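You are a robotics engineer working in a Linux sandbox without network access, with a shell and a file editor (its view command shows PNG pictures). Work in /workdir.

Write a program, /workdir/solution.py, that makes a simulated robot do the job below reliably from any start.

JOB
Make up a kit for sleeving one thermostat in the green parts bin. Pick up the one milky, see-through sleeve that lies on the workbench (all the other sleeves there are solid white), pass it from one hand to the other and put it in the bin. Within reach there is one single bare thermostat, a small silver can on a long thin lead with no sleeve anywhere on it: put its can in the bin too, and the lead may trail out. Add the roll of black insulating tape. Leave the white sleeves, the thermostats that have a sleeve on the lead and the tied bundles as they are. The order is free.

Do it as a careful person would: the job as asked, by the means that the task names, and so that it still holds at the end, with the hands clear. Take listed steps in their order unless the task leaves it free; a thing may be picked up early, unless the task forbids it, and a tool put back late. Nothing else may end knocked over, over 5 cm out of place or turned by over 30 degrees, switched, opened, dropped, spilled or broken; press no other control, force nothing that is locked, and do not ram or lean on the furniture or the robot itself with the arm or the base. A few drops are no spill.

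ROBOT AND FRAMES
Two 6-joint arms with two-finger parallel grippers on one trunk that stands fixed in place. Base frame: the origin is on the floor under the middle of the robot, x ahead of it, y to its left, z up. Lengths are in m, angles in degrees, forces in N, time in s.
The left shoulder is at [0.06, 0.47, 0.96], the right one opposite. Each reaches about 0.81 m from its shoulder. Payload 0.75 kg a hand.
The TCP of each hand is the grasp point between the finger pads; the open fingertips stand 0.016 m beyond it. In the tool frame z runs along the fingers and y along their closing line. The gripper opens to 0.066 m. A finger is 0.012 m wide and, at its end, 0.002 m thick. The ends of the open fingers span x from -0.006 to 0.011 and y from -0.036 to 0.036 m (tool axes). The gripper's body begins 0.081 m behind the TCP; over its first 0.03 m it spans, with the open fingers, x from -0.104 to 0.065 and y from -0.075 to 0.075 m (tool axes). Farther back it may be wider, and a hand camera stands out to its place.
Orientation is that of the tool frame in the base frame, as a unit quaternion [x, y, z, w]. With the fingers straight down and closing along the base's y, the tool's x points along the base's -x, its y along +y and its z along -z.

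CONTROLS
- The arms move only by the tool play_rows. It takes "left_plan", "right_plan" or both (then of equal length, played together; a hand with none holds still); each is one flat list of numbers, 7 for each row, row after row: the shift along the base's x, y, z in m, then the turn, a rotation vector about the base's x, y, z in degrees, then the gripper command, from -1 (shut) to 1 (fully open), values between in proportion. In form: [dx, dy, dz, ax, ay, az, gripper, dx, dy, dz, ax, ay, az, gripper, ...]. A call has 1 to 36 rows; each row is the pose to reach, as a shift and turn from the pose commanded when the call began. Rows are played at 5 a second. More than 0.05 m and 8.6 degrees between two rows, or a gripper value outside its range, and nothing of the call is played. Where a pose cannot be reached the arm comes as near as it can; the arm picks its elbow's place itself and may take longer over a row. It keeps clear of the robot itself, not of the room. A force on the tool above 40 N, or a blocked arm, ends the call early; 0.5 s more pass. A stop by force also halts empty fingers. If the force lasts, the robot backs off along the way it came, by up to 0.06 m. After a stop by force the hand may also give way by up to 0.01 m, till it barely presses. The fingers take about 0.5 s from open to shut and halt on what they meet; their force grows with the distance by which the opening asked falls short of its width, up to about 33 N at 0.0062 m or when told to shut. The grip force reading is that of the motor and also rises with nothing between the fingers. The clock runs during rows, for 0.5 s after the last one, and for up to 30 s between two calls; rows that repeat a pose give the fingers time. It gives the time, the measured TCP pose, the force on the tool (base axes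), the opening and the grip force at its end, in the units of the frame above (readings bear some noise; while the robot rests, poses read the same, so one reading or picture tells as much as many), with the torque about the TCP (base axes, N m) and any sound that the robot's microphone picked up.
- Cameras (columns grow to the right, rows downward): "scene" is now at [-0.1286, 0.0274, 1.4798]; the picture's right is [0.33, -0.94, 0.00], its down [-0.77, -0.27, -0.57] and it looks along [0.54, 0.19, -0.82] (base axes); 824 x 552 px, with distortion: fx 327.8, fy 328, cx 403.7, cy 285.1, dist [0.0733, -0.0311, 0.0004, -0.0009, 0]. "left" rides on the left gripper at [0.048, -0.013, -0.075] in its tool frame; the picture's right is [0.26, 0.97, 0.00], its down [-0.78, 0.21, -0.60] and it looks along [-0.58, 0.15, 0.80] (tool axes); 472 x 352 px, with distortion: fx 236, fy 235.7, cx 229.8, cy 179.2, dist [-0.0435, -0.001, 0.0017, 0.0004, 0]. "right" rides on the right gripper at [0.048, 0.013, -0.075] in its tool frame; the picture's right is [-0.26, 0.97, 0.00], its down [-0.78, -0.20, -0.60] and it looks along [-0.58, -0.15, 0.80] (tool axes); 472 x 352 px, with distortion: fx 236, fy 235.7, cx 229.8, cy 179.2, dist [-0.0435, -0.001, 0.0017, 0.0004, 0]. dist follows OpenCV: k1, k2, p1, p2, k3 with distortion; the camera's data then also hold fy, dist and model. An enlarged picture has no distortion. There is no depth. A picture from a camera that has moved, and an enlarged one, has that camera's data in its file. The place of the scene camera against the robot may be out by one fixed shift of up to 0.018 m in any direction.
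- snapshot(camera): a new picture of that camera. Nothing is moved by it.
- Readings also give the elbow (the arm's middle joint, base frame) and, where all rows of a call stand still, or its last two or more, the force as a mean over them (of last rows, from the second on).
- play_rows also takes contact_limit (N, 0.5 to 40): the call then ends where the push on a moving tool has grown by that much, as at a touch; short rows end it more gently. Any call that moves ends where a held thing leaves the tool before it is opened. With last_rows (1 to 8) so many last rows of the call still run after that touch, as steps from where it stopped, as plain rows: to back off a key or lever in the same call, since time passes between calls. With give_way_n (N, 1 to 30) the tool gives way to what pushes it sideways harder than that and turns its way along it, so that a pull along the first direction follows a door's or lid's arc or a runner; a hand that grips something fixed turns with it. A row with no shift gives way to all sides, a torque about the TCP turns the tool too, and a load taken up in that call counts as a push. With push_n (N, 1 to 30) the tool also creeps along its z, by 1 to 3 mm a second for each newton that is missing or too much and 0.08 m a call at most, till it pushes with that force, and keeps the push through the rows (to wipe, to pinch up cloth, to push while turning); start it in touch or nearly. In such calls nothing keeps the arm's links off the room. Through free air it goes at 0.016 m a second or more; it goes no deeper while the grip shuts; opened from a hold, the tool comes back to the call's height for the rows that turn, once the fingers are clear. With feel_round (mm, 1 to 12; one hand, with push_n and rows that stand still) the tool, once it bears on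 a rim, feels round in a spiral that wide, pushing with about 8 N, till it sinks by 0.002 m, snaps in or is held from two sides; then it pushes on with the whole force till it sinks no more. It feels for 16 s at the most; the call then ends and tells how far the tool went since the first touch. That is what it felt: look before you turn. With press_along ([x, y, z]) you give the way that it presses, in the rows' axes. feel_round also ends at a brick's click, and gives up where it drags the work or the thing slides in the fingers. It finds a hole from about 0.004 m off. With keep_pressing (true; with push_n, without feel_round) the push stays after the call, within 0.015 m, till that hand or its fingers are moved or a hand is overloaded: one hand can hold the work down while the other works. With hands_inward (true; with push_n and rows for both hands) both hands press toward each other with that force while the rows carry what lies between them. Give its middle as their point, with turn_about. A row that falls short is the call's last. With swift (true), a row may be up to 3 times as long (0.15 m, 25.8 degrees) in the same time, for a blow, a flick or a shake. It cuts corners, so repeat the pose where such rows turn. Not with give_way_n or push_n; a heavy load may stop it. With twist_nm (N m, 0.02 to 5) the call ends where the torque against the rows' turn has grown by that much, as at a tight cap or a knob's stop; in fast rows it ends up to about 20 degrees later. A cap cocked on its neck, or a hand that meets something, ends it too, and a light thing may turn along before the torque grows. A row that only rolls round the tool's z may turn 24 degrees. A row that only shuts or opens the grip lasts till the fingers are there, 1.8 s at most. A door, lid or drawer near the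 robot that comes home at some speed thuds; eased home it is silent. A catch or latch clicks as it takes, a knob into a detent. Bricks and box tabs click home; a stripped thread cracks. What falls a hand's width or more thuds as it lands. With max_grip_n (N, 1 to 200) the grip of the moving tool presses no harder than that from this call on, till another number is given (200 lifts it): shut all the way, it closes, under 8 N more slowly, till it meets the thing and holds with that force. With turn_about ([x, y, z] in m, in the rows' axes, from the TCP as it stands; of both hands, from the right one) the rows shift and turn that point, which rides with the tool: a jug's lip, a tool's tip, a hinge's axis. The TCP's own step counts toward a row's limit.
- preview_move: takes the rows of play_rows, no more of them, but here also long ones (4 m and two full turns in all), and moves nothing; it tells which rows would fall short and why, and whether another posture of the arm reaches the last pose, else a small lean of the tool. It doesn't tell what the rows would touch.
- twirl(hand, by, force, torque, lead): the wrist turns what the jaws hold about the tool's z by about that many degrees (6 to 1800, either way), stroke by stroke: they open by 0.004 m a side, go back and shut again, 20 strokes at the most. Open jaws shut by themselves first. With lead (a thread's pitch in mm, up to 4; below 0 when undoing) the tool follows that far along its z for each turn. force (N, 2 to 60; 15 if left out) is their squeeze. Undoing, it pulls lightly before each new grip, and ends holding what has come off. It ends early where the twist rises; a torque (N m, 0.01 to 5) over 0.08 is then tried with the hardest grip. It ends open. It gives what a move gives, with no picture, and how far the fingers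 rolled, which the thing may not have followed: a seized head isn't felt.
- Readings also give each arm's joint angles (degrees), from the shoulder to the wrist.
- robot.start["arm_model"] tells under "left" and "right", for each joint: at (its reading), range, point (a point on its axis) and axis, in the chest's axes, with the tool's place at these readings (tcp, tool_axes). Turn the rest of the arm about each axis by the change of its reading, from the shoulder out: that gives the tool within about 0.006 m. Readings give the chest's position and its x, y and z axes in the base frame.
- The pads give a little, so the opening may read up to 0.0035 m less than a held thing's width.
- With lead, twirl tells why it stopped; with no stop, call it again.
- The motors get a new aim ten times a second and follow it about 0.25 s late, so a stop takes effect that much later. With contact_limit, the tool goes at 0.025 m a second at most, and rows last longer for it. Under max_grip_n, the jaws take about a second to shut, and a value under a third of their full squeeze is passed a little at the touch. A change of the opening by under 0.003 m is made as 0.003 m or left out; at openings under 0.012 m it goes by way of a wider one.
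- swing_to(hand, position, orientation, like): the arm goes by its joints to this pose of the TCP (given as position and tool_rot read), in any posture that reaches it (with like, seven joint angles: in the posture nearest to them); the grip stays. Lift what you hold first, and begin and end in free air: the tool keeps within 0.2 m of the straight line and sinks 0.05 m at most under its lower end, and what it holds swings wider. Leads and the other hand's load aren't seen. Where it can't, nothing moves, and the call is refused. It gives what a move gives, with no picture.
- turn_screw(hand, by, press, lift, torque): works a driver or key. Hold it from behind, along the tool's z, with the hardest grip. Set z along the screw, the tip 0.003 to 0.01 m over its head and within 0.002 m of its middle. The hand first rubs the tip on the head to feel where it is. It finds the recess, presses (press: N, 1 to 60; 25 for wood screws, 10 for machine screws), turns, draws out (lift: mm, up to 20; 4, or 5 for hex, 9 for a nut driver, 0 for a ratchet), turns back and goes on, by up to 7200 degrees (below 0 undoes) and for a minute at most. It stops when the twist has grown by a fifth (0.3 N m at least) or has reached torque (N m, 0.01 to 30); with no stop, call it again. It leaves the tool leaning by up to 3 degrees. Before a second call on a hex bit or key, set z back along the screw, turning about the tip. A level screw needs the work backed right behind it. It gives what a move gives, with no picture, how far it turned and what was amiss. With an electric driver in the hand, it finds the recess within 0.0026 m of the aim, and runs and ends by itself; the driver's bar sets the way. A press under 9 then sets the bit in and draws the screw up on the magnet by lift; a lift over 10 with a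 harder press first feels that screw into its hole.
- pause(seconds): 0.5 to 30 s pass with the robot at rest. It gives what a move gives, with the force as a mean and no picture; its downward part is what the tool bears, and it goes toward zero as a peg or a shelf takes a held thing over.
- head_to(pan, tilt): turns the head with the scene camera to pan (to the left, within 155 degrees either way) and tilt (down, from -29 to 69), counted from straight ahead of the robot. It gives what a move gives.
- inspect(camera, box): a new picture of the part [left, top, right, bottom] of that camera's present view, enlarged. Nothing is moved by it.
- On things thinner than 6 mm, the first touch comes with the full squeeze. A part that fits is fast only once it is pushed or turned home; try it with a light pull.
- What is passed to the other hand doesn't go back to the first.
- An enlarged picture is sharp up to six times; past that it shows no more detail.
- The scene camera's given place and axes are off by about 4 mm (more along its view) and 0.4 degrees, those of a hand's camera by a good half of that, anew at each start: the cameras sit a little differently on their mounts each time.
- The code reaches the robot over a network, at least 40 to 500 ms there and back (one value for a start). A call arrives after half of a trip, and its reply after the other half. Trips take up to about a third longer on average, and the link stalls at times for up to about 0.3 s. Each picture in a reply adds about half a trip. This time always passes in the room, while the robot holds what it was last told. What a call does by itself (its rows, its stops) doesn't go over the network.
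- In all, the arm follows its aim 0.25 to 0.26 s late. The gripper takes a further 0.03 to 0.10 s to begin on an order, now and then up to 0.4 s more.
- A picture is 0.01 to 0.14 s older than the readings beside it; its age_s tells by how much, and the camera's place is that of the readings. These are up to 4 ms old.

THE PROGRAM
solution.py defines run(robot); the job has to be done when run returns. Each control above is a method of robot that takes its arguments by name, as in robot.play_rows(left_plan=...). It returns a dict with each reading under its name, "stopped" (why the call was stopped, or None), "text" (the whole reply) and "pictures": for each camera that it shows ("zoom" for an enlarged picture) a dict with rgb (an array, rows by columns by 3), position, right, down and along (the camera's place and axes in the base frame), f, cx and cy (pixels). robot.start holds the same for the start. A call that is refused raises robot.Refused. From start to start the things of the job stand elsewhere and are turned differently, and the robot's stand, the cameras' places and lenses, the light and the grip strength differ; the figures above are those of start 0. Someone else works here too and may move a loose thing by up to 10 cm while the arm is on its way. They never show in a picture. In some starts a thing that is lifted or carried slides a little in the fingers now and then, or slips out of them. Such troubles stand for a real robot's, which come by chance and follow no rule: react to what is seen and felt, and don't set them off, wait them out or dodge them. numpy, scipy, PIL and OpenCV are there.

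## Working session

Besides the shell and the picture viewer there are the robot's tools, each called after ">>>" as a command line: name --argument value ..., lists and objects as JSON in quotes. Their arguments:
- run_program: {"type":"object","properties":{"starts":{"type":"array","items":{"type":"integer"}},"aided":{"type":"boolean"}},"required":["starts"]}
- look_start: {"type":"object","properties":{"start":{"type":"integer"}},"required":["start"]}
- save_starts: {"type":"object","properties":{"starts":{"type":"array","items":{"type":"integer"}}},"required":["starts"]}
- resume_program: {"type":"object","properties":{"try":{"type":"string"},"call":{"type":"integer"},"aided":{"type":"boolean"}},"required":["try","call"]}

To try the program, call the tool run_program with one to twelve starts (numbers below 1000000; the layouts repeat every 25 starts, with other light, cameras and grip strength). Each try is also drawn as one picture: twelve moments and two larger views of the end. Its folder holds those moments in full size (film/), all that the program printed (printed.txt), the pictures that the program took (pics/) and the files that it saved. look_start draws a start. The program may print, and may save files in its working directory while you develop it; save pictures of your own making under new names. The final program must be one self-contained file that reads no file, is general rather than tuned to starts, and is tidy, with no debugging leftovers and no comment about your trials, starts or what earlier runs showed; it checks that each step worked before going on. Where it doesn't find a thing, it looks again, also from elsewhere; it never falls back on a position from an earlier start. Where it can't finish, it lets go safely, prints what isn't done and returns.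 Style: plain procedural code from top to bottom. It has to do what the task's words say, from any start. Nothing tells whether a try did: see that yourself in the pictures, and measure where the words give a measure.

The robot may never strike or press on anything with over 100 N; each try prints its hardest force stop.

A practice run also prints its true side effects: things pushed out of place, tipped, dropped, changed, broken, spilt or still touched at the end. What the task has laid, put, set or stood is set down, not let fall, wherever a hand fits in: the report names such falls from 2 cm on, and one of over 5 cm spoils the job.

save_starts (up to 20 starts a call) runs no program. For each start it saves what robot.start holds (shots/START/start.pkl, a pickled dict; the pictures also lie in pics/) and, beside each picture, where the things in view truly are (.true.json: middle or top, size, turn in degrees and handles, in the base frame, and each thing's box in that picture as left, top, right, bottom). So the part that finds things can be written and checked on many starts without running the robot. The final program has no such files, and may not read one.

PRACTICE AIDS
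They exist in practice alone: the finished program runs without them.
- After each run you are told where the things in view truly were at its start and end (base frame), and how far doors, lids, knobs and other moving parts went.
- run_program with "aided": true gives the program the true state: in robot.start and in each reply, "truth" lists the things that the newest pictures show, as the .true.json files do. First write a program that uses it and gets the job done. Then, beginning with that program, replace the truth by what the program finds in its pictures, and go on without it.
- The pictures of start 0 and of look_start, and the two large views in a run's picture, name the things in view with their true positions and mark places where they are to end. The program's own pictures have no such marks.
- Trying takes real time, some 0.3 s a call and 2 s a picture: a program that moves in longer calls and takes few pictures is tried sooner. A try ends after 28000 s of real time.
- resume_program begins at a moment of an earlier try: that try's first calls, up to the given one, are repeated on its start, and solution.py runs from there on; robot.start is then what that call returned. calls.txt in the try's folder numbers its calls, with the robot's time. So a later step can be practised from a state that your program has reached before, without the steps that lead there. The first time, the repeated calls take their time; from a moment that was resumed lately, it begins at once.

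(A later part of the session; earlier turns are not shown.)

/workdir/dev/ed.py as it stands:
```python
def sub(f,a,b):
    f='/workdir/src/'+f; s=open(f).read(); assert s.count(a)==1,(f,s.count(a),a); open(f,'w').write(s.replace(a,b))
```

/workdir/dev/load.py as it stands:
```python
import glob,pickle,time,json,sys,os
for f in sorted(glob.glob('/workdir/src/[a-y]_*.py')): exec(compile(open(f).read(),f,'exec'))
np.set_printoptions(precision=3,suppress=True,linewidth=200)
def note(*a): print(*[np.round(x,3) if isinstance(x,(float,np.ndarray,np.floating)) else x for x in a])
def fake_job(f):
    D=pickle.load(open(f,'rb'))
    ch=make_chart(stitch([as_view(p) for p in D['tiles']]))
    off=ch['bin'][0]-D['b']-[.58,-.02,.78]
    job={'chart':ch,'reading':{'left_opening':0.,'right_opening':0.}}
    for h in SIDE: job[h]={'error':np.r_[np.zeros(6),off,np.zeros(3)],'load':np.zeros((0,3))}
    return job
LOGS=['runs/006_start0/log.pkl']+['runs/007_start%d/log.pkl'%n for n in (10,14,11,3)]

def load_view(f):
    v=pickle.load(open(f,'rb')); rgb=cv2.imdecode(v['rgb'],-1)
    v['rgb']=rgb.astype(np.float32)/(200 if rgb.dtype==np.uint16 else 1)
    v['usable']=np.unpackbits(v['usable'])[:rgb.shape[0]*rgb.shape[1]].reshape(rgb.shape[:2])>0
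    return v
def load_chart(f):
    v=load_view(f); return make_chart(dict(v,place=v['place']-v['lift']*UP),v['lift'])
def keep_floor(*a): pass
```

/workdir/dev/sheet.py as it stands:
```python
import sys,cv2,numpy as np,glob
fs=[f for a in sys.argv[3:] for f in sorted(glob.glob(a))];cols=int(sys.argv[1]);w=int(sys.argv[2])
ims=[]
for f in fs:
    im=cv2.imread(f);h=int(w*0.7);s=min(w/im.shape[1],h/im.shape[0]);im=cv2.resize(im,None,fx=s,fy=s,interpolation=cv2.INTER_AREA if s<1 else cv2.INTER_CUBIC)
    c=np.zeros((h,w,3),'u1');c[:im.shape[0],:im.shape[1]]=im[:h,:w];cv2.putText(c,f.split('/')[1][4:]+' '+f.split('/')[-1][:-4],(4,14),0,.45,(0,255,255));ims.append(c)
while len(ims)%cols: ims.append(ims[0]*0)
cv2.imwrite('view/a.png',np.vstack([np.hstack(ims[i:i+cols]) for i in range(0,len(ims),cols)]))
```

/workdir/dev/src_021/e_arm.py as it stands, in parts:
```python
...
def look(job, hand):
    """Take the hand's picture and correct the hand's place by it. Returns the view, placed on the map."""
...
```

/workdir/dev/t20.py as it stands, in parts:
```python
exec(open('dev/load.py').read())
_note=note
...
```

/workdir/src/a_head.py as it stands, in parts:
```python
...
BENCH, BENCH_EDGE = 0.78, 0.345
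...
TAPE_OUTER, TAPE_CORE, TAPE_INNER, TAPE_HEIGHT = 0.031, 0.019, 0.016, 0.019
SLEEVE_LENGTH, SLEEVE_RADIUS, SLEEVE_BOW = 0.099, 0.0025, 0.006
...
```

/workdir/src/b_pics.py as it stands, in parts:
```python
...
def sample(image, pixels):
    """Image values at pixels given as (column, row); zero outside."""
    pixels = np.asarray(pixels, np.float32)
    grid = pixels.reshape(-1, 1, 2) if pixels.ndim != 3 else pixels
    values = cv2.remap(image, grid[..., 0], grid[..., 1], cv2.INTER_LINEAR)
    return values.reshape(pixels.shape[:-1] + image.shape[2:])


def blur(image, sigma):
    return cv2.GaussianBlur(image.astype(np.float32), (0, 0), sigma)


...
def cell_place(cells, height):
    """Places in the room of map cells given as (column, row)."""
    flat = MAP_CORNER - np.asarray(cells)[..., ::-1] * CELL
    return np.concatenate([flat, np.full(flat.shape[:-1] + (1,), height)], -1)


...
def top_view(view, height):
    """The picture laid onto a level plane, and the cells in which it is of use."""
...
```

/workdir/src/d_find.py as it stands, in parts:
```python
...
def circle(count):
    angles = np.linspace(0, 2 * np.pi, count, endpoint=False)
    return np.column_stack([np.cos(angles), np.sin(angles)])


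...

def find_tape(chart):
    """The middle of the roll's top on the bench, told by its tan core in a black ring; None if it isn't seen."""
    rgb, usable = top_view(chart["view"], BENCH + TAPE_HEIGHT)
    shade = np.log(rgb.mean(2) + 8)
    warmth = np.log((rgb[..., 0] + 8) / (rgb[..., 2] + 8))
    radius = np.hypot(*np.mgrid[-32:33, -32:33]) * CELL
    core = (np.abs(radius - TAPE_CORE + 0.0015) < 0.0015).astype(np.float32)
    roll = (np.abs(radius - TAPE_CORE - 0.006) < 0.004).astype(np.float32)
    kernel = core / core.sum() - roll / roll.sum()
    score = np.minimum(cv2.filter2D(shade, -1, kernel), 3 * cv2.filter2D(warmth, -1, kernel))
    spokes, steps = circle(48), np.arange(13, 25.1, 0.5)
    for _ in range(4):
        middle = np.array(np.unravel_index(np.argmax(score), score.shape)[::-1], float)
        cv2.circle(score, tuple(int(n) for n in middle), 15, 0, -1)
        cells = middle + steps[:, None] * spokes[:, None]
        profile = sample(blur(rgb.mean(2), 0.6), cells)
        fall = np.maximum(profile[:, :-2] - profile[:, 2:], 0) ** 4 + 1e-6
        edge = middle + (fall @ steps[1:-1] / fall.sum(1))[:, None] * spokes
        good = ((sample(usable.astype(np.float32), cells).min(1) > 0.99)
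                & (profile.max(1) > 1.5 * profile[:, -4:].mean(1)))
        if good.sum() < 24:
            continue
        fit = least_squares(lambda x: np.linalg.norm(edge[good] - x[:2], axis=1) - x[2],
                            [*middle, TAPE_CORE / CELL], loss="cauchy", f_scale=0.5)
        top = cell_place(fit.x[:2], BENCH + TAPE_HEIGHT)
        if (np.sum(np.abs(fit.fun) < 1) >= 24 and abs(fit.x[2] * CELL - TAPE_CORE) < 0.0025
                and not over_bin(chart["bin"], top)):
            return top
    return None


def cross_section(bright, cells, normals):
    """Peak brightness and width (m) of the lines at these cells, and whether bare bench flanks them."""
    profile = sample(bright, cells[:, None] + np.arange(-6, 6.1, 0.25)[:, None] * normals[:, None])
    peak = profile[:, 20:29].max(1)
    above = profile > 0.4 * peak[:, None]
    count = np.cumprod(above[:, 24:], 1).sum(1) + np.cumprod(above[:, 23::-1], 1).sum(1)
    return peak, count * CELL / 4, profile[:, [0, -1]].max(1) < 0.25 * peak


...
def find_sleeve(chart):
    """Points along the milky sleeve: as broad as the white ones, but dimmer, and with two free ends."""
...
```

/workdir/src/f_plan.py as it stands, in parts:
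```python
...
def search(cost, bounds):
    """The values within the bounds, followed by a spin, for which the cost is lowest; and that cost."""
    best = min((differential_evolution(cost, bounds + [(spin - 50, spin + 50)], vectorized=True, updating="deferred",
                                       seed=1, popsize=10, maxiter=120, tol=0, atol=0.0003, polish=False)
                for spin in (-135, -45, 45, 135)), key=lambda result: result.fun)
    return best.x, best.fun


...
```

```bash
cd /workdir && ls runs | tail -20; ls runs/023_start33; cat runs/023_start33/notes.txt | cut -c1-200 | head -130
```

```text
021_start23
021_start24
021_start25
021_start26
021_start27
021_start43
022_start11
022_start13
022_start16
022_start17
022_start26
022_start27
023_start28
023_start29
023_start31
023_start33
023_start36
023_start41
023_start42
023_start52
calls.txt
chart01.pkl
chart13.pkl
chart23.pkl
chart29.pkl
chart37.pkl
film
film.png
look01_chart.jpg
look02.jpg
look03.jpg
look04.jpg
look05.jpg
look06.jpg
look07.jpg
look08.jpg
look09_at_grasp.jpg
look10.jpg
look11.jpg
look12_pass.jpg
look13_chart.jpg
look14.jpg
look15_floor.jpg
look16.jpg
look17.jpg
look18_at_grasp.jpg
look19.jpg
look20.jpg
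look21_in_bin.jpg
look22_out.jpg
look23_chart.jpg
look24.jpg
look25_floor.jpg
look26.jpg
look27.jpg
look28_at_grasp.jpg
look29_chart.jpg
look30.jpg
look31.jpg
look32_at_grasp.jpg
look33.jpg
look34.jpg
look35_in_bin.jpg
look36_out.jpg
look37_chart.jpg
look38.jpg
look39_floor.jpg
notes.txt
pics
printed.txt
solution.py
view02.pkl
view03.pkl
view04.pkl
view05.pkl
view06.pkl
view07.pkl
view08.pkl
view10.pkl
view11.pkl
view14.pkl
view16.pkl
view17.pkl
view19.pkl
view20.pkl
view24.pkl
view26.pkl
view27.pkl
view30.pkl
view31.pkl
view33.pkl
view34.pkl
view38.pkl
move left 5.1 [ 0.3 -0.2 -2.1] [0.115 0.115 0.229] 0.066 False F 8
move right 5.1 [-1.9  1.4 -3.6] [-0.229  0.115  0.   ] 0.066 False F 12
chart -> 01 [ 0.595 -0.028  0.78 ] -0.1291 0.003461
grip left 10.8 0.066 0.066 0.1 None
travel left 0 0.018
move left 16.4 [-0.7 -2.8  0.2] [ 0.119 -0.044 -0.109] 0.066 False F 8
look left True [ 8.7 -2.8  0.5] [ 0.164 -0.175  0.424] [4.  5.3 3.9] 410/460 7/7
   -> look02 [0.4 0.1 1. ]
grip left 18.4 0.066 0.066 0.1 None
travel left 0 0.018
move left 22.2 [ 1.   1.3 -2.6] [ 0.227 -0.448  0.102] 0.066 False F 7
look left True [ 1.9 -0.3 -1.4] [0.507 0.83  0.348] [2.1 1.8 1.7] 430/437 279/279
   -> look03 [0.458 0.113 0.976]
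move left 28.3 [-2.6 -0.5 -0.5] [-0.115 -0.     0.   ] 0.066 False F 14
grip right 29.6 0.066 0.066 0.1 None
travel right 0 0.018
move right 34.8 [ 2.2 -0.7 -0.4] [-0.383 -0.234 -0.083] 0.066 False F 11
look right True [10.8 -6.8 -5.2] [-1.   0.4 -2.5] [3.7 5.4 4.7] 129/274 335/335
   -> look04 [ 0.4 -0.1  1. ]
grip right 36.8 0.066 0.066 0 None
travel right 0 0.018
move right 40.4 [ 0.9  1.2 -1. ] [ 0.158 -0.186 -0.032] 0.066 False F 20
look right True [-0.8  2.5  2.8] [-0.123  0.318  0.277] [1.4 1.2 1.9] 358/411 263/266
   -> look05 [0.4 0.  1. ]
peep 0.005728 [ -54.4  -12.2  280.    19.3    6.7 -150.6]
grip right 43.2 0.066 0.066 0.1 None
travel right 0 0.018
move right 52.1 [ 0.02  -0.192 -0.009] [ 0.859 -0.058 -0.052] 0.066 False F 19
look right False [ 1.8  1.2 -1.4] [-0.538 -0.186  0.349] [1.9 0.5 0.6] 272/375 277/472
   -> look06 [ 0.52  -0.043  0.972]
===== milky sleeve 0 52.1
sleeve? [0.543 0.134 0.782] 0 41 [0. 0.]
grasp left [ 0 -4  0] 0.001735 0 0
move right 63.1 [-1.2 -0.2 -1.9] [-0.802  0.229  0.229] 0.066 False F 12
grip left 64.7 0.02 0.0201 0 None
travel left 0 0.018
move left 71.1 [3.1 0.7 1.8] [-0.211 -0.251  0.003] 0.0201 False F 26
look left True [ 1.  -0.3 -1.4] [ 0.548 -0.298 -0.119] [1.3 1.2 1.1] 608/657 26/26
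   -> look07 [0.541 0.176 0.877]
sleeve evidence 14 0.8525 0 [0. 0.]
travel left 0 0.01795
move left 73.5 [ 0.8  1.1 -1.1] [ 0.252  0.098 -0.18 ] 0.0201 False F 11
look left True [ 0.413  0.174 -0.075] [ 0.215  0.016 -0.035] [1.1 0.9 1.4] 233/253 32/32
   -> look08 [0.539 0.174 0.835]
sleeve evidence 14 0.9238 0 [0. 0.]
move left 77 [-0.7 -1.1  2.5] [-0.228 -0.37  -0.319] 0.0201 True F 14
grip left 78.9 0 0.0036 27.1 None
move left 81.2 [-2.  -0.4 -1. ] [ 0.127  0.228 -0.281] 0.0036 False F 10
pass -1 0.008476 [  -5.     0.3   20.6  -29.4  -38.8 -141. ]
pass 1 0.02951 [  3.   25.2  69.3  12.1 -66.9 -29.4]
travel left 0.08 0.018
move left 91.3 [ 0.9 -0.4 -1.8] [0.22  0.068 0.553] 0.0036 False F 9
look left False [ 0.465  0.163 -0.508] [0.104 0.014 0.229] [2.5 2.3 1.8] 0/45 165/272
   -> look10 [0.471 0.102 0.849]
grip right 93.5 0.04 0.0399 0.1 None
travel right 0 0.018
move right 105.4 [ 0.9 -2.3 -1. ] [ 0.364 -0.201 -0.29 ] 0.0399 False F 17
look right False [ 0.002 -0.     0.   ] [-0. -0. -0.] [4.4 4.2 4.8] 0/2 0/529
   -> look11 [0.426 0.022 0.917]
move right 108.3 [-0.7  0.2  1. ] [ 0.046 -0.316 -0.023] 0.0399 False F 18
move right 110.3 [-0.268  0.355  0.599] [ 0.037 -0.189 -0.076] 0.0402 False F 20
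grip right 116.8 0 0.0078 27.2 None
grip left 118.3 0.04 0.0396 0.1 None
move left 120.9 [ 1.3 -0.3  2.8] [-0.446 -0.276  0.186] 0.0396 False F 9
move left 129.8 [-1.6 -0.3  0.1] [ 0.229 -0.     0.   ] 0.0396 False F 13
move right 140.4 [0.7 0.8 0.1] [-0.344  0.458  0.115] 0 False F 12
chart -> 13 [ 0.55  -0.029  0.78 ] -3.821 0.003461
peep 4.578e-05 [ -40.     0.   281.1   16.3    4.3 -150.1]
grip right 145.7 0.066 0.066 0.2 None
travel right 0 0.018
move right 157.6 [1.5 2.5 1.3] [ 0.828 -0.074  0.402] 0.066 False F 29
look right True [ 2.5 -7.1 -1.7] [ 0.371 -0.266  0.399] [2.  0.6 0.6] 224/303 305/305
   -> look14 [ 0.489 -0.037  0.974]
area 2510 False
===== tape 0 157.6
grasp left [5 0 0] 6.329e-05 0 0
placing left 0.02394 [ -48.   -32.    48.9   22.5  -15.2 -117.9] low 3 mean 25 top 47
grasp left [15  0  0] 0.001602 0 0
placing left 0.03433 [-56.8 -36.4  51.3  10.8 -22.8 -58. ] low 13 mean 35 top 57
grasp right [ 18 -24  12] 0.5059 0.05352 0.01041
grasp right [ 17  24 -12] 0.5007 0.05238 0.009424
move right 182.4 [-2.4 -1.  -0.1] [-0.458  0.115 -0.115] 0.066 False F 11
grip left 184 0.035 0.0345 0 None
travel left 0 0.018
move left 190.3 [-0.3  2.1 -0.7] [-0.121  0.192 -0.234] 0.0345 False F 15
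look left True [-0.3 -1.1  0.1] [-0.419 -0.42  -0.231] [1.3 1.1 1.2] 473/603 123/123
   -> look16 [0.476 0.151 0.88 ]
tape seen [1.5 2.6 0. ]
travel left 0 0.018
move left 192.9 [1.2 0.5 1.8] [ 0.076  0.161 -0.   ] 0.0345 False F 7
look left True [-0.139  0.136 -0.786] [-0.11  -0.368  0.051] [1.2 0.9 1. ] 286/410 93/93
   -> look17 [0.478 0.151 0.842]
tape seen [0.7 3.2 0. ]
move left 196.2 [ 0.08   0.901 -0.668] [-0.125 -0.409  0.016] 0.0345 True F 7
grip left 198.2 0 0.0135 27.2 None
move left 200.6 [ 1.3 -0.4 -5.4] [0.211 0.436 0.067] 0.0135 False F 9
placing left 0.02448 [ -39.8  -28.1   51.1   28.2  -12.6 -120.2] low 2 mean 26 top 51
travel left 0.16 0.018
move left 212.5 [-1.1 -0.7  1.6] [-0.512 -0.398  0.106] 0.0132 False F 6
look left True [ 0.8  3.2 -1.7] [0.69  0.17  0.695] [3.1 2.4 2. ] 0/122 172/172
   -> look19 [ 0.424 -0.019  0.985]
travel left 0 0.018
move left 215.1 [-0.625  0.919 -0.346] [ 0.137 -0.085 -0.063] 0.0132 False F 32
look left True [-6.1  1.7  2.9] [-0.003 -0.264  0.701] [1.5 2.7 2.1] 0/131 96/96
   -> look20 [ 0.478 -0.018  0.972]
move left 220.3 [ 1.4 -0.9  1.7] [-0.242 -0.187  0.042] 0.0132 True F 36
grip left 222.1 0.0252 0.0252 0.2 None
move left 227.9 [ -2.6   2.  -13.6] [0.529 0.584 0.169] 0.0252 False F 29
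move left 235 [ 1.1  0.7 -3.6] [-1.  -0.5 -0.1] 0.0252 False F 12
chart -> 23 [ 0.55  -0.029  0.78 ] -3.822 0.003462
grip right 238.9 0.066 0.066 0.1 None
travel right 0 0.018
move right 250.8 [1.4 0.8 0.8] [ 0.629 -0.16   0.291] 0.066 False F 30
look right True [ 0.827 -0.297  0.068] [0.124 0.055 0.061] [1.7 0.5 0.6] 221/382 289/289
   -> look24 [ 0.488 -0.032  0.976]
area 3720 True
===== bare thermostat 0 250.8
[0.654 0.156 0.78 ] around 0.05 280 thin 0.88 share 0.67 score 142
grasp left [  0 -16   0] 0.00349 0 0
drawing [-0.194  0.01   0.   ] 0.03223 0.01935 [-0.023  0.168  0.009]
move right 262.1 [-1.4 -0.3 -1.5] [-0.688  0.458 -0.115] 0.066 False F 11
grip left 263.6 0.05 0.0504 0.2 None
travel left 0 0.018
move left 270.4 [ 0.4 -0.6 -2.1] [-0.324  0.285 -0.358] 0.0504 False F 20
look left True [ 2.4 -6.1  0.7] [-0.573  0.188 -0.456] [1.8 1.6 0.5] 651/759 88/88
   -> look26 [0.611 0.157 0.877]
can seen 0.6666 [-2.  0.  0.]
travel left 0 0.018
move left 272.9 [-0.304 -0.22  -0.702] [-0.324  0.065 -0.229] 0.0504 False F 12
look left True [ 0.83  -0.209  0.121] [ 0.132  0.288 -0.052] [1.9 1.2 0.5] 470/541 51/51
```

```bash
cd /workdir && ls runs/023_start41; grep -n -v "^move\|^travel" runs/023_start41/notes.txt | cut -c1-200 | sed -n 40,120p
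```

```text
calls.txt
chart01.pkl
chart17.pkl
chart21.pkl
chart23.pkl
chart25.pkl
chart27.pkl
chart29.pkl
chart31.pkl
chart35.pkl
chart43.pkl
chart53.pkl
film
film.png
look01_chart.jpg
look02.jpg
look03.jpg
look04.jpg
look05.jpg
look06.jpg
look07.jpg
look08.jpg
look09_at_grasp.jpg
look10.jpg
look11.jpg
look12_pass.jpg
look13.jpg
look14.jpg
look15_in_bin.jpg
look16_out.jpg
look17_chart.jpg
look18.jpg
look19_floor.jpg
look20.jpg
look21_chart.jpg
look22.jpg
look23_chart.jpg
look24.jpg
look25_chart.jpg
look26.jpg
look27_chart.jpg
look28.jpg
look29_chart.jpg
look30.jpg
look31_chart.jpg
look32.jpg
look33.jpg
look34_at_grasp.jpg
look35_chart.jpg
look36.jpg
look37.jpg
look38_at_grasp.jpg
look39.jpg
look40.jpg
look41_in_bin.jpg
look42_out.jpg
look43_chart.jpg
look44.jpg
look45_floor.jpg
look46.jpg
look47.jpg
look48_at_grasp.jpg
look49.jpg
look50.jpg
look51_in_bin.jpg
look52_out.jpg
look53_chart.jpg
look54.jpg
look55_floor.jpg
notes.txt
pics
printed.txt
solution.py
view02.pkl
view03.pkl
view04.pkl
view05.pkl
view06.pkl
view07.pkl
view08.pkl
view10.pkl
view11.pkl
view13.pkl
view14.pkl
view18.pkl
view20.pkl
view22.pkl
view24.pkl
view26.pkl
view28.pkl
view30.pkl
view32.pkl
view33.pkl
view36.pkl
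view37.pkl
view39.pkl
view40.pkl
view44.pkl
view46.pkl
view47.pkl
view49.pkl
view50.pkl
view54.pkl
70:   -> look13 [ 0.436 -0.076  0.984]
73:look right True [-7.3 -1.3  1.2] [ 0.636  0.058 -0.3  ] [0.9 2.4 2.6] 43/90 262/262
74:   -> look14 [ 0.489 -0.081  0.976]
76:grip right 135.4 0.0154 0.0153 0 None
79:chart -> 17 [ 0.585 -0.08   0.78 ] 0.316 0.0002321
80:grip right 150.1 0.066 0.0657 0 None
83:look right True [ 3.1 -0.4 -1.7] [-0.5 -1.   0.5] [1.5 1.  0.6] 258/495 310/313
84:   -> look18 [ 0.529 -0.097  0.986]
85:area 460 True
86:===== tape 0 157.2
87:grasp left [6 0 0] 0.0003073 0 0
88:placing left 0.04664 [-69.9  19.1  80.6  50.4  -7.2 -94.1] low 23 mean 53 top 83
89:grasp left [17  0  0] 0.001019 0 0
90:placing left 0.0508 [-65.8  -6.4  76.4  45.  -17.6  75.9] low 20 mean 49 top 78
91:grasp right [ 18 -20  12] 0.01835 0 0.0007931
92:placing right 0.01298 [-13.8  16.9  32.6  19.5  11.5  58.3] low 0 mean 11 top 21
93:grasp right [ 18  20 -12] 0.02826 0 0.004719
94:placing right 0.02249 [-69.  -12.1  47.5   6.1   0.6 -92.5] low 5 mean 24 top 43
95:grip right 185.2 0.035 0.0347 0 None
98:look right True [ 3.  -0.5  0.3] [ 0.308 -0.158 -0.071] [1.5 0.6 2. ] 82/163 107/107
99:   -> look20 [0.419 0.041 0.88 ]
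100:tape seen None
102:chart -> 21 [ 0.585 -0.08   0.78 ] 0.3206 0.000232
103:===== tape 1 205
104:grasp left [6 0 0] 0.0003073 0 0
105:placing left 0.04661 [-69.3  19.1  80.6  50.8  -5.9 -94. ] low 22 mean 53 top 83
106:grasp left [17  0  0] 0.001019 0 0
107:placing left 0.0508 [-65.8  -6.4  76.4  45.  -17.6  75.9] low 20 mean 49 top 78
108:grasp right [ 18 -20  12] 0.01835 0 0.0007931
109:placing right 0.01517 [-49.8  29.6  36.6  10.7  13.2  79.4] low 1 mean 14 top 26
110:grasp right [ 18  20 -12] 0.02827 0 0.004719
111:placing right 0.02186 [-66.5 -10.9  45.7  10.4  -3.1 -92.3] low 4 mean 24 top 45
112:grip right 230.4 0.035 0.0347 0 None
115:look right True [ 0.498 -0.033 -0.006] [ 0.233 -0.003  0.085] [1.7 0.7 2.7] 74/127 104/104
116:   -> look22 [0.417 0.04  0.881]
117:tape seen None
119:chart -> 23 [ 0.585 -0.08   0.78 ] 0.3149 0.000232
120:===== tape 2 246.6
121:grasp left [6 0 0] 0.0003073 0 0
122:placing left 0.0464 [-69.2  18.5  80.3  50.3  -6.9 -94.5] low 22 mean 52 top 82
123:grasp left [17  0  0] 0.001019 0 0
124:placing left 0.0508 [-65.8  -6.4  76.4  45.  -17.6  75.9] low 20 mean 49 top 78
125:grasp right [ 18 -20  12] 0.01834 0 0.0007931
126:placing right 0.01572 [-55.1  31.4  39.3   9.6  14.2  73.5] low 2 mean 15 top 29
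127:grasp right [ 18  20 -12] 0.02827 0 0.004719
128:placing right 0.02173 [-62.6 -14.   45.7  10.3  -2.4 -85.2] low 3 mean 24 top 45
129:grip right 271.7 0.035 0.0347 0 None
132:look right True [ 0.355 -0.319 -0.296] [ 0.06  -0.013  0.17 ] [1.9 0.8 3.1] 78/156 96/96
133:   -> look24 [0.417 0.041 0.881]
134:tape seen None
136:chart -> 25 [ 0.585 -0.08   0.78 ] 0.3167 0.0002319
137:===== tape 3 288.1
138:grasp left [6 0 0] 0.0003073 0 0
139:placing left 0.04664 [-69.9  19.1  80.6  50.4  -7.2 -94.1] low 23 mean 53 top 83
140:grasp left [17  0  0] 0.001019 0 0
141:placing left 0.0508 [-65.8  -6.4  76.4  45.  -17.6  75.9] low 20 mean 49 top 78
142:grasp right [ 18 -20  12] 0.01834 0 0.0007931
143:placing right 0.01572 [-55.1  31.4  39.3   9.6  14.2  73.5] low 2 mean 15 top 29
144:grasp right [ 18  20 -12] 0.02828 0 0.004719
145:placing right 0.02237 [-66.4 -14.   47.8   8.9  -2.2 -88.3] low 5 mean 26 top 46
146:grip right 315.4 0.035 0.0347 0 None
149:look right True [ 0.136  0.073 -0.511] [0.051 0.016 0.241] [2.  0.9 3.4] 81/157 94/94
150:   -> look26 [0.418 0.042 0.881]
151:tape seen None
153:chart -> 27 [ 0.585 -0.08   0.78 ] 0.3196 0.0002318
154:===== tape 4 331.9
155:grasp left [6 0 0] 0.0003073 0 0
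156:placing left 0.04661 [-69.3  19.1  80.6  50.8  -5.9 -94. ] low 22 mean 53 top 83
157:grasp left [17  0  0] 0.001019 0 0
158:placing left 0.0508 [-65.8  -6.4  76.4  45.  -17.6  75.9] low 20 mean 49 top 78
159:grasp right [ 18 -20  12] 0.01833 0 0.0007931
160:placing right 0.01568 [-43.1  27.6  37.5  11.9  13.9  71.8] low 1 mean 14 top 27
161:grasp right [ 18  20 -12] 0.02829 0 0.004719
162:placing right 0.02158 [-64.5 -12.8  45.7  10.2  -2.7 -87.1] low 3 mean 24 top 45
163:grip right 357.1 0.035 0.0347 0 None
166:look right True [ 0.344 -0.023 -0.64 ] [ 0.025 -0.009  0.303] [2.1 0.9 3.5] 79/162 98/98
167:   -> look28 [0.418 0.041 0.88 ]
168:tape seen None
170:chart -> 29 [ 0.585 -0.08   0.78 ] 0.315 0.0002318
171:===== tape 5 373.7
172:grasp left [6 0 0] 0.0003073 0 0
```

```bash
cd /workdir && python3 dev/sheet.py 3 500 runs/023_start41/look20.jpg runs/023_start41/look17_chart.jpg runs/023_start41/look46.jpg runs/023_start33/look06.jpg runs/023_start33/look14.jpg runs/023_start33/look15_floor.jpg; grep -n -v "^move\|^travel" runs/023_start41/notes.txt | cut -c1-200 | sed -n 160,200p
```

```text
232:placing left 0.003165 [-64.1  12.6 106.7  66.2  -3.1  -2.7] low -9 mean -1 top 7
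235:look left True [0.4 1.5 0.1] [ 0.459 -0.122  0.581] [3.4 2.8 2.4] 0/0 135/135
236:   -> look39 [ 0.4 -0.   1. ]
239:look left True [ 0.152 -0.002  0.429] [ 0.044 -0.099 -0.026] [4.  3.6 2.7] 0/0 67/67
240:   -> look40 [ 0.5 -0.   1. ]
242:grip left 490.8 0.012 0.012 0 None
245:chart -> 43 [ 0.585 -0.08   0.78 ] 0.3206 0.0002316
246:grip right 506.4 0.066 0.0657 0.1 None
249:look right True [-1.5 -0.3  2. ] [ 0.259 -0.94  -0.04 ] [2.  1.1 1. ] 220/460 139/139
250:   -> look44 [ 0.525 -0.098  0.987]
251:area 729 True
252:===== tape 0 513.4
253:grasp left [6 0 0] 0.0002974 0 0
254:placing left 0.04635 [-69.9  19.8  80.3  50.4  -6.  -93.8] low 22 mean 52 top 82
255:grasp left [17  0  0] 0.00103 0 0
256:placing left 0.05209 [-63.7  -4.5  77.7  47.2 -15.6  79.7] low 21 mean 50 top 79
257:grasp right [ 17 -24  12] 0.0313 0 0.007
258:placing right 0.01746 [-50.4  28.6  46.4   6.2  19.7  58.1] low 0 mean 19 top 37
259:grasp right [ 18  20 -12] 0.0283 0 0.004719
260:placing right 0.02657 [-57.8  15.7  57.6  19.    2.8  78.4] low 0 mean 27 top 54
262:grip left 545.2 0.035 0.035 0 None
265:look left True [ 0.9 -0.8 -1.4] [-0.024  0.168  0.425] [1.6 1.7 1.9] 314/461 114/114
266:   -> look46 [0.471 0.088 0.882]
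267:tape seen [1.7 0.8 0. ]
270:look left True [ 0.157 -0.117 -0.032] [-0.002 -0.126  0.138] [2.  1.6 1.9] 175/305 84/84
271:   -> look47 [0.469 0.09  0.842]
272:tape seen [1.6 0.8 0. ]
274:grip left 558.8 0 0.0127 32.9 None
276:placing left 0.04537 [-69.2  17.3  79.2  50.1  -5.8 -93.3] low 21 mean 51 top 81
279:look left True [-0.129  0.187 -0.194] [-0.037  0.141  0.028] [3.6 2.7 3. ] 0/96 143/143
280:   -> look49 [ 0.442 -0.04   0.99 ]
283:look left True [0.241 0.411 0.39 ] [ 0.096 -0.066  0.047] [4.  2.9 3.2] 0/39 53/53
284:   -> look50 [ 0.502 -0.038  0.982]
286:grip left 581.2 0.0245 0.0244 0 None
289:chart -> 53 [ 0.585 -0.08   0.78 ] 0.3198 0.0002316
290:grip right 595.7 0.066 0.0657 0 None
293:look right True [-0.901 -0.02   0.11 ] [ 0.046 -0.07  -0.009] [1.9 1.2 1. ] 146/295 141/141
294:   -> look54 [ 0.524 -0.097  0.983]
295:area 3603 True
```

View /workdir/view/a.png

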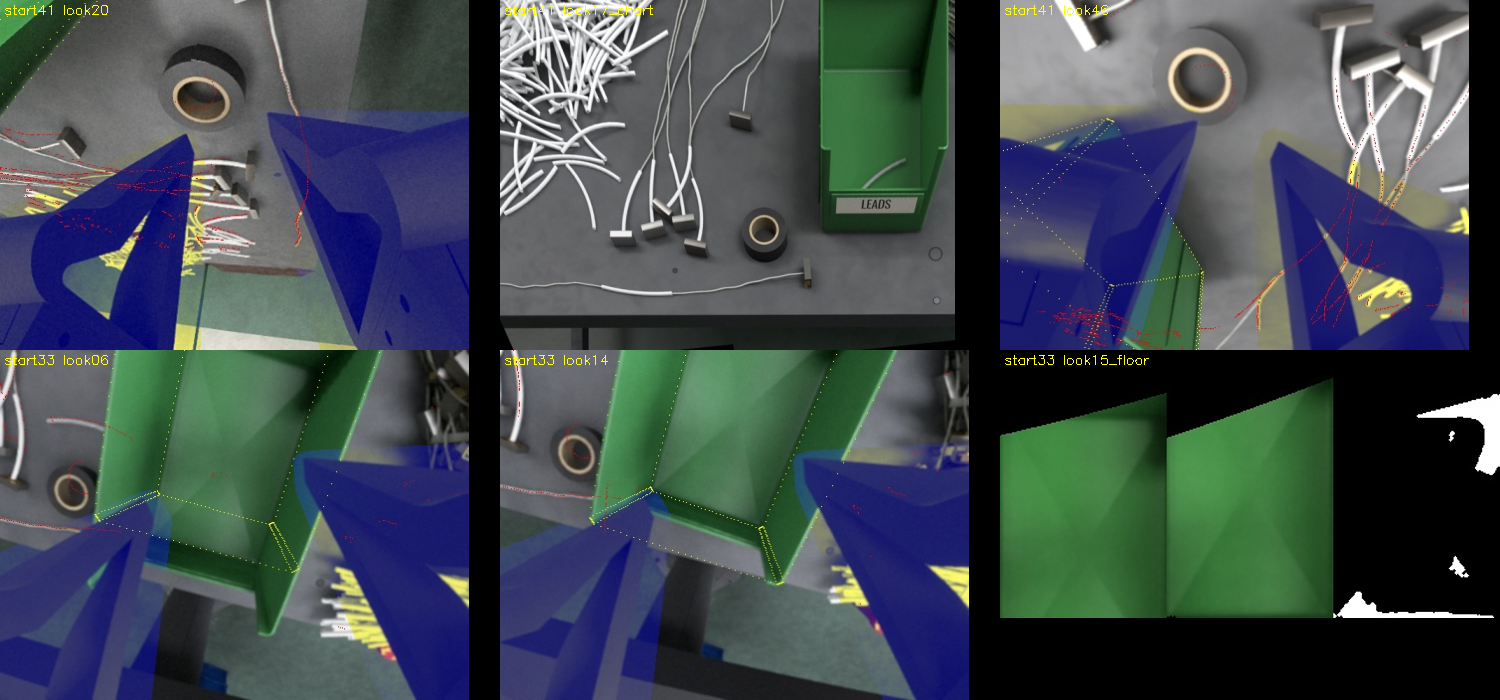

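```bash
cd /workdir && cat > dev/t30.py <<'EOF'
exec(open('dev/load.py').read())
ch=load_chart('runs/023_start41/chart17.pkl')
print(find_tape(ch))
v=load_view('runs/023_start41/view20.pkl')
src=open('src/d_find.py').read()
a=src.index('def find_tape'); b=src.index('def cross_section')
s=src[a:b].replace("        if good.sum() < 24:\n","        print(cell_place(middle,0),good.sum(), (sample(usable.astype(np.float32), cells).min(1) > 0.99).sum())\n        if good.sum() < 24:\n").replace("        if (np.sum(np.abs","        print(fit.x,np.sum(np.abs(fit.fun)<1))\n        if (np.sum(np.abs")
exec(s)
print(find_tape(dict(ch,view=v)))
rgb,us=top_view(v,BENCH+TAPE_HEIGHT)
cv2.imwrite('view/t.png',(rgb*(0.6+0.4*us[...,None]))[400:650,330:600,::-1].repeat(3,0).repeat(3,1))
EOF
python3 dev/t30.py; python3 dev/sheet.py 2 700 view/t.png runs/023_start33/look13_chart.jpg
```

```text
[0.457 0.072 0.799]
[0.453 0.061 0.   ] 32 48
[488.244 546.08   21.637] 14
[0.797 0.462 0.   ] 0 0
[0.501 0.196 0.   ] 2 21
[0.826 0.502 0.   ] 0 0
None[ WARN:0@0.969] global loadsave.cpp:1063 imwrite_ Unsupported depth image for selected encoder is fallbacked to CV_8U.
```

View /workdir/view/a.png

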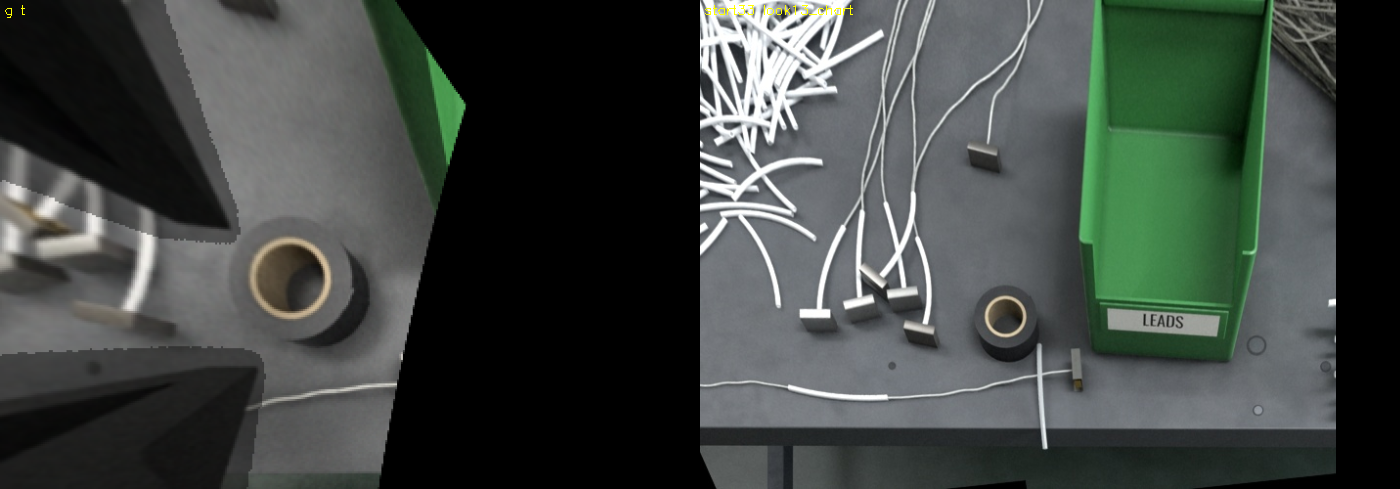

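```bash
cd /workdir && for d in runs/01[5-9]_* runs/02*; do echo "$d: $(tr '\n' ' ' < $d/printed.txt | cut -c1-220)"; done; cat dev/t15.py dev/t16.py
```

```text
runs/015_start1: tape True True 115 | eeve True True 215 | stat True True 282 | 
runs/015_start2: tape True True 113 | eeve False False 200 | eeve True True 298 | stat True True 365 | 
runs/015_start3: tape True True 114 | eeve True True 216 | stat True True 280 | 
runs/015_start6: STOPPED stopped in row 10 (right hand): the force on the tool passed its limit at 40 N (the readings are from after the stop); the commanded pose is now the measured one 91.9 tape True True 139 | eeve True True 252 | sta
runs/016_start3: 
runs/017_start3: 
runs/018_start11: tape True True 119 | eeve False False 293 | eeve True True 360 | stat False False 406 | stat True True 471 | 
runs/018_start14: tape True True 105 | eeve True True 209 | stat False False 252 | stat True True 315 | 
runs/018_start4: tape True True 112 | eeve True True 220 | stat False False 259 | stat True True 314 | 
runs/018_start5: tape True True 135 | STOPPED stopped in row 3 (right hand): the force on the tool passed its limit at 40 N (the readings are from after the stop); the commanded pose is now the measured one 137.5 eeve True True 253 | sta
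runs/018_start7: tape True True 116 | eeve True True 227 | stat True True 288 | 
runs/018_start8: tape True True 121 | eeve True True 228 | stat False False 268 | stat True True 323 | 
runs/019_start11: [0.5044, -0.1264, 0.8618] a_low [('green parts ', [0.58, -0.12, 0.842], [0.78, 0.905]), ('green parts ', [0.58, -0.12, 0.842], [0.78, 0.905])] None b_open [('green parts ', [0.58, -0.12, 0.842], [0.78, 0.905]), ('green p
runs/020_start11: STOPPED stopped in row 2 (right hand): the force on the tool passed its limit at 40 N (the readings are from after the stop); the commanded pose is now the measured one 93.2 tape True True 129 | eeve False False 344 | ST
runs/020_start12: tape True True 119 | eeve True True 226 | stat False False 269 | stat True True 326 | 
runs/020_start13: tape True True 117 | eeve False False 168 | eeve False False 218 | eeve False False 279 | stat False False 317 | stat True True 371 | eeve True True 476 | 
runs/020_start16: tape True True 126 | eeve True True 229 | stat False False 272 | stat True True 331 | 
runs/020_start17: tape True True 128 | eeve True True 237 | stat False False 281 | stat True True 342 | 
runs/020_start18: tape False False 89 | tape True True 166 | eeve True True 281 | stat False False 327 | stat True True 395 | 
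runs/020_start19: STOPPED stopped in row 3 (left hand): the force on the tool passed its limit at 40 N (the readings are from after the stop); the commanded pose is now the measured one 113.6 tape True True 137 | eeve True True 263 | stat
runs/020_start20: STOPPED stopped in row 3 (right hand): the force on the tool passed its limit at 40 N (the readings are from after the stop); the commanded pose is now the measured one 93.1 tape True True 109 | STOPPED stopped in row 4 
runs/020_start21: STOPPED stopped in row 3 (left hand): the force on the tool passed its limit at 40 N (the readings are from after the stop); the commanded pose is now the measured one 97.5 tape True True 117 | STOPPED stopped in row 3 (
runs/020_start9: tape True True 117 | eeve True True 217 | stat False False 259 | stat True True 314 | 
runs/021_start11: tape 1 126 | eeve 1 233 | Not done: the bare thermostat isn't known to be in the bin. 
runs/021_start13: tape 1 120 | eeve 1 221 | stat 2 316 | 
runs/021_start21: STOPPED stopped in row 3 (left hand): the force on the tool passed its limit at 40 N (the readings are from after the stop); the commanded pose is now the measured one 123.8 tape 1 144 | eeve 1 246 | stat 2 345 | 
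runs/021_start22: tape 1 120 | STOPPED stopped in row 3 (right hand): the force on the tool passed its limit at 40 N (the readings are from after the stop); the commanded pose is now the measured one 201.5 eeve 1 222 | stat 2 319 | 
runs/021_start23: tape 2 162 | eeve 1 275 | stat 2 384 | 
runs/021_start24: tape 1 116 | eeve 1 216 | stat 2 311 | 
runs/021_start25: tape 1 121 | eeve 1 225 | stat 2 326 | 
runs/021_start26: tape 1 124 | eeve 1 238 | stat 2 342 | 
runs/021_start27: tape 1 130 | eeve 1 244 | stat 2 351 | 
runs/021_start43: tape 1 134 | STOPPED stopped in row 3 (right hand): the force on the tool passed its limit at 40 N (the readings are from after the stop); the commanded pose is now the measured one 225.8 eeve 1 250 | stat 2 362 | 
runs/022_start11: Not done: the tape isn't known to be in the bin. Not done: the milky sleeve isn't known to be in the bin. Not done: the bare thermostat isn't known to be in the bin. Not done: the sleeve wasn't passed from one hand to th
runs/022_start13: stat 2 146 | Not done: the tape isn't known to be in the bin. Not done: the milky sleeve isn't known to be in the bin. Not done: the sleeve wasn't passed from one hand to the other. 
runs/022_start16: stat 2 152 | Not done: the tape isn't known to be in the bin. Not done: the milky sleeve isn't known to be in the bin. Not done: the sleeve wasn't passed from one hand to the other. 
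runs/022_start17: stat 2 158 | Not done: the tape isn't known to be in the bin. Not done: the milky sleeve isn't known to be in the bin. Not done: the sleeve wasn't passed from one hand to the other. 
runs/022_start26: stat 2 145 | Not done: the tape isn't known to be in the bin. Not done: the milky sleeve isn't known to be in the bin. Not done: the sleeve wasn't passed from one hand to the other. 
runs/022_start27: stat 2 158 | Not done: the tape isn't known to be in the bin. Not done: the milky sleeve isn't known to be in the bin. Not done: the sleeve wasn't passed from one hand to the other. 
runs/023_start28: eeve 1 159 | tape 1 237 | stat 2 336 | 
runs/023_start29: eeve 1 184 | tape 1 279 | stat 2 400 | 
runs/023_start31: eeve 1 153 | tape 1 238 | stat 2 337 | 
runs/023_start33: eeve 1 158 | STOPPED stopped in row 3 (left hand): the force on the tool passed its limit at 40 N (the readings are from after the stop); the commanded pose is now the measured one 223.3 tape 1 251 | stat 2 365 | Not don
runs/023_start36: eeve 1 187 | STOPPED stopped in row 3 (right hand): the force on the tool passed its limit at 40 N (the readings are from after the stop); the commanded pose is now the measured one 258.4 tape 1 286 | stat 2 413 | 
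runs/023_start41: eeve 1 157 | stat 2 513 | tape 1 603 | 
runs/023_start42: eeve 1 181 | tape 1 272 | stat 2 388 | 
runs/023_start52: eeve 1 154 | tape 1 230 | stat 2 326 | 
exec(open('dev/load.py').read())
def note(*a): pass
for run in sys.argv[1:]:
    out=[]
    for f in sorted(glob.glob(run+'/chart*.pkl')):
        ch=load_chart(f); s=find_sleeve(ch); t=None
        out.append(f[-6:-4]+' S'+('-' if s is None else str(np.round((s[20]-ch['bin'][0])[:2]*1000).astype(int)))+' T'+('-' if t is None else str(np.round((t[0]-ch['bin'][0])[:2]*1000).astype(int))))
    print(run[5:],' | '.join(out),flush=True)
exec(open('dev/load.py').read())
def note(*a): pass
for run in sys.argv[1:]:
    out=[]
    for f in sorted(glob.glob(run+'/view*.pkl')):
        n=int(f[-6:-4]); v=load_view(f)
        if v['tool'][0][2]<0.96: continue
        cf=[g for g in sorted(glob.glob(run+'/chart*.pkl')) if int(g[-6:-4])<n][-1]; head=load_chart(cf)
        ch=describe(v,head['bin'],[head]); s=find_sleeve(ch); t=find_thermostat(ch); p=find_tape(ch)
        r=lambda x: '' if x is None else str(np.round((x-ch['bin'][0])[:2]*1000).astype(int))
        out.append('%d'%n+('' if s is None else ' S'+r(s[20]))+('' if t is None else ' T'+r(t[0]))+('' if p is None else ' P'+r(p)))
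    print(run[5:],' | '.join(out),flush=True)
```

```bash
cd /workdir && cat > dev/t31.py <<'EOF'
exec(open('dev/load.py').read())
ch=load_chart('runs/023_start33/chart13.pkl')
print(find_sleeve(ch))
cells, normals = ch["cells"], ch["normals"]
peak, width, free = cross_section(ch["bright"], cells, normals)
broad = free & (peak > 0.3) & (width > 0.0033) & (width < 0.007)
shade = sample(top_view(ch["view"], BENCH + SLEEVE_RADIUS)[0].mean(2), cells)
shade = shade / np.percentile(shade[broad], 60)
P=cell_place(cells,BENCH)
m=(np.abs(P[:,1]-0.105)<0.012)&(P[:,0]<0.46)
for i in np.flatnonzero(m)[::3]: print(P[i],'%.2f %.1f'%(peak[i],width[i]*1000),free[i],'%.2f'%shade[i])
EOF
python3 dev/t31.py
```

```text
None
[0.435 0.103 0.78 ] 1.54 5.0 True 0.68
[0.432 0.103 0.78 ] 1.43 4.8 True 0.70
[0.429 0.103 0.78 ] 1.36 5.0 True 0.72
[0.426 0.103 0.78 ] 1.32 4.8 True 0.72
[0.423 0.103 0.78 ] 1.31 5.0 True 0.72
[0.42  0.103 0.78 ] 1.28 5.0 True 0.74
[0.417 0.097 0.78 ] 1.09 2.5 True 0.61
[0.418 0.094 0.78 ] 1.17 2.3 True 0.64
[0.417 0.1   0.78 ] 1.09 3.0 False 0.53
[0.415 0.112 0.78 ] 1.11 2.5 True 0.57
[0.415 0.109 0.78 ] 1.19 2.3 True 0.60
[0.414 0.115 0.78 ] 1.17 2.5 True 0.57
[0.412 0.103 0.78 ] 1.17 5.0 True 0.75
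[0.409 0.102 0.78 ] 1.15 4.8 True 0.76
[0.406 0.102 0.78 ] 1.11 4.8 True 0.76
[0.403 0.102 0.78 ] 1.08 4.8 True 0.76
[0.4   0.102 0.78 ] 1.03 4.8 True 0.76
[0.397 0.102 0.78 ] 1.01 5.0 True 0.77
[0.394 0.102 0.78 ] 0.98 5.0 True 0.76
[0.391 0.101 0.78 ] 0.98 4.8 True 0.77
[0.388 0.101 0.78 ] 0.95 4.8 True 0.77
[0.385 0.101 0.78 ] 0.96 4.8 True 0.78
[0.382 0.101 0.78 ] 0.98 4.8 True 0.77
[0.379 0.1   0.78 ] 1.00 4.8 True 0.77
[0.376 0.1   0.78 ] 1.03 4.5 True 0.79
[0.373 0.1   0.78 ] 1.03 4.8 True 0.80
[0.37 0.1  0.78] 1.09 4.8 True 0.81
```

```bash
cd /workdir && python3 - <<'EOF'
exec(open('dev/ed.py').read())
sub('d_find.py','''    for _ in range(4):
        middle = np.array(np.unravel_index(np.argmax(score), score.shape)[::-1], float)
        cv2.circle(score, tuple(int(n) for n in middle), 15, 0, -1)
        cells = middle + steps[:, None] * spokes[:, None]
        profile = sample(blur(rgb.mean(2), 0.6), cells)
''','''    grey = blur(rgb.mean(2), 0.6)
    for _ in range(20):
        middle = np.array(np.unravel_index(np.argmax(score), score.shape)[::-1], float)
        cv2.circle(score, tuple(int(n) for n in middle), 5, 0, -1)
        cells = middle + steps[:, None] * spokes[:, None]
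        profile = sample(grey, cells)
''')
EOF
cat > dev/t32.py <<'EOF'
exec(open('dev/load.py').read())
import re
def note(*a): pass
for run in sys.argv[1:]:
    L=open(run+'/notes.txt').read().splitlines(); out=[]
    for i,l in enumerate(L):
        if l.startswith('tape seen'):
            n=int(re.search(r'look(\d+)',L[i-1]).group(1)); v=load_view(run+'/view%02d.pkl'%n)
            t=find_tape({'view':v,'bin':v['bin']})
            out.append('%s -> %s'%(l[10:],None if t is None else np.round(t[:2]*1000,1)))
    ts=[]
    for f in sorted(glob.glob(run+'/chart*.pkl')):
        ch=load_chart(f); t=find_tape(ch); ts.append('-' if t is None else str(np.round(t[:2]*1000).astype(int)))
    print(run[5:],' | '.join(out),'||',' '.join(ts),flush=True)
EOF
cat dev/par.sh; dev/par.sh dev/t32.py runs/023_* runs/021_*
```

```text
#!/bin/bash
# par.sh script args...: one process per argument
s=$1; shift
for a in "$@"; do OMP_NUM_THREADS=1 python3 $s $a > /tmp/par_$(basename $a).txt 2>&1 & done; wait
for a in "$@"; do cat /tmp/par_$(basename $a).txt; done
023_start28 [1.9 1.7 0. ] -> [520.2 148.1] | [1.8 1.5 0. ] -> [520.2 147.9] || [518 146] [518 146] - - -
023_start29 [1.4 0.9 0. ] -> [477.2 142.5] | [1.4 0.8 0. ] -> [477.2 142.4] || [476 142] [476 142] - - -
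023_start31 [ 0.3 -2.   0. ] -> [462.7  70.1] | [ 1.2 -3.1  0. ] -> [463.6  69. ] || [462  72] [462  72] - - -
023_start33 [1.5 2.6 0. ] -> [462.8 137.2] | [0.7 3.2 0. ] -> [462.  137.8] || [461 135] [461 135] - - -
023_start36 [-0.847  0.146  0.   ] -> [472.8  37. ] | [-1.2 -0.4  0. ] -> [472.4  36.5] || [474  37] [474  37] - - -
023_start41 None -> None | None -> None | None -> None | None -> [458.6  72.2] | None -> [458.5  72. ] | None -> [458.5  71.6] | [1.7 0.8 0. ] -> [458.4  72.4] | [1.6 0.8 0. ] -> [458.2  72.4] || [457  72] [457  72] [457  72] [457  72] [457  72] [457  72] [457  72] [457  72] [457  72] [457  72] -
023_start42 [2.7 1.7 0. ] -> [517.  121.7] | [2.4 1.6 0. ] -> [516.6 121.6] || [514 120] [514 120] - - -
023_start52 [0.989 0.549 0.   ] -> [440.4 179.9] | [2.4 0.8 0. ] -> [441.8 180.1] || [439 179] [439 179] - - -
021_start11 [-0.267 -0.207  0.   ] -> [474.   58.6] | [-0.719 -0.968  0.   ] -> [473.5  57.8] || [474  59] - - -
021_start13 [1.8 0.8 0. ] -> [462.4 141.2] | [1.4 0.3 0. ] -> [461.9 140.8] || [461 140] - - - -
021_start21 [0.9 1.1 0. ] -> [483.3 136.5] | [0.523 0.485 0.   ] -> [482.9 135.9] || [482 135] - - - -
021_start22 [2.  1.5 0. ] -> [460.9 135. ] | [1.9 1.7 0. ] -> [460.7 135.2] || [459 133] - - - -
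021_start23 [1.9 1.6 0. ] -> [470.5 141.7] | [1.6 1.7 0. ] -> [470.2 141.8] || [469 140] [469 140] - - - -
021_start24 [1.1 1.1 0. ] -> [469.2 130.5] | [0.814 0.917 0.   ] -> [468.9 130.4] || [468 129] - - - -
021_start25 [1.6 1.5 0. ] -> [455.5 135.7] | [1.3 1.4 0. ] -> [455.2 135.6] || [454 134] - - - -
021_start26 [1.8 1.6 0. ] -> [467.  136.9] | [1.9 2.1 0. ] -> [467.  137.4] || [465 135] - - - -
021_start27 [1.2 1.4 0. ] -> [437. 203.] | [1.2 1.7 0. ] -> [437.  203.3] || [436 202] - - - -
021_start43 [0.818 0.518 0.   ] -> [471.1 150. ] | [0.707 0.391 0.   ] -> [471.  149.9] || [470 149] - - - -
```

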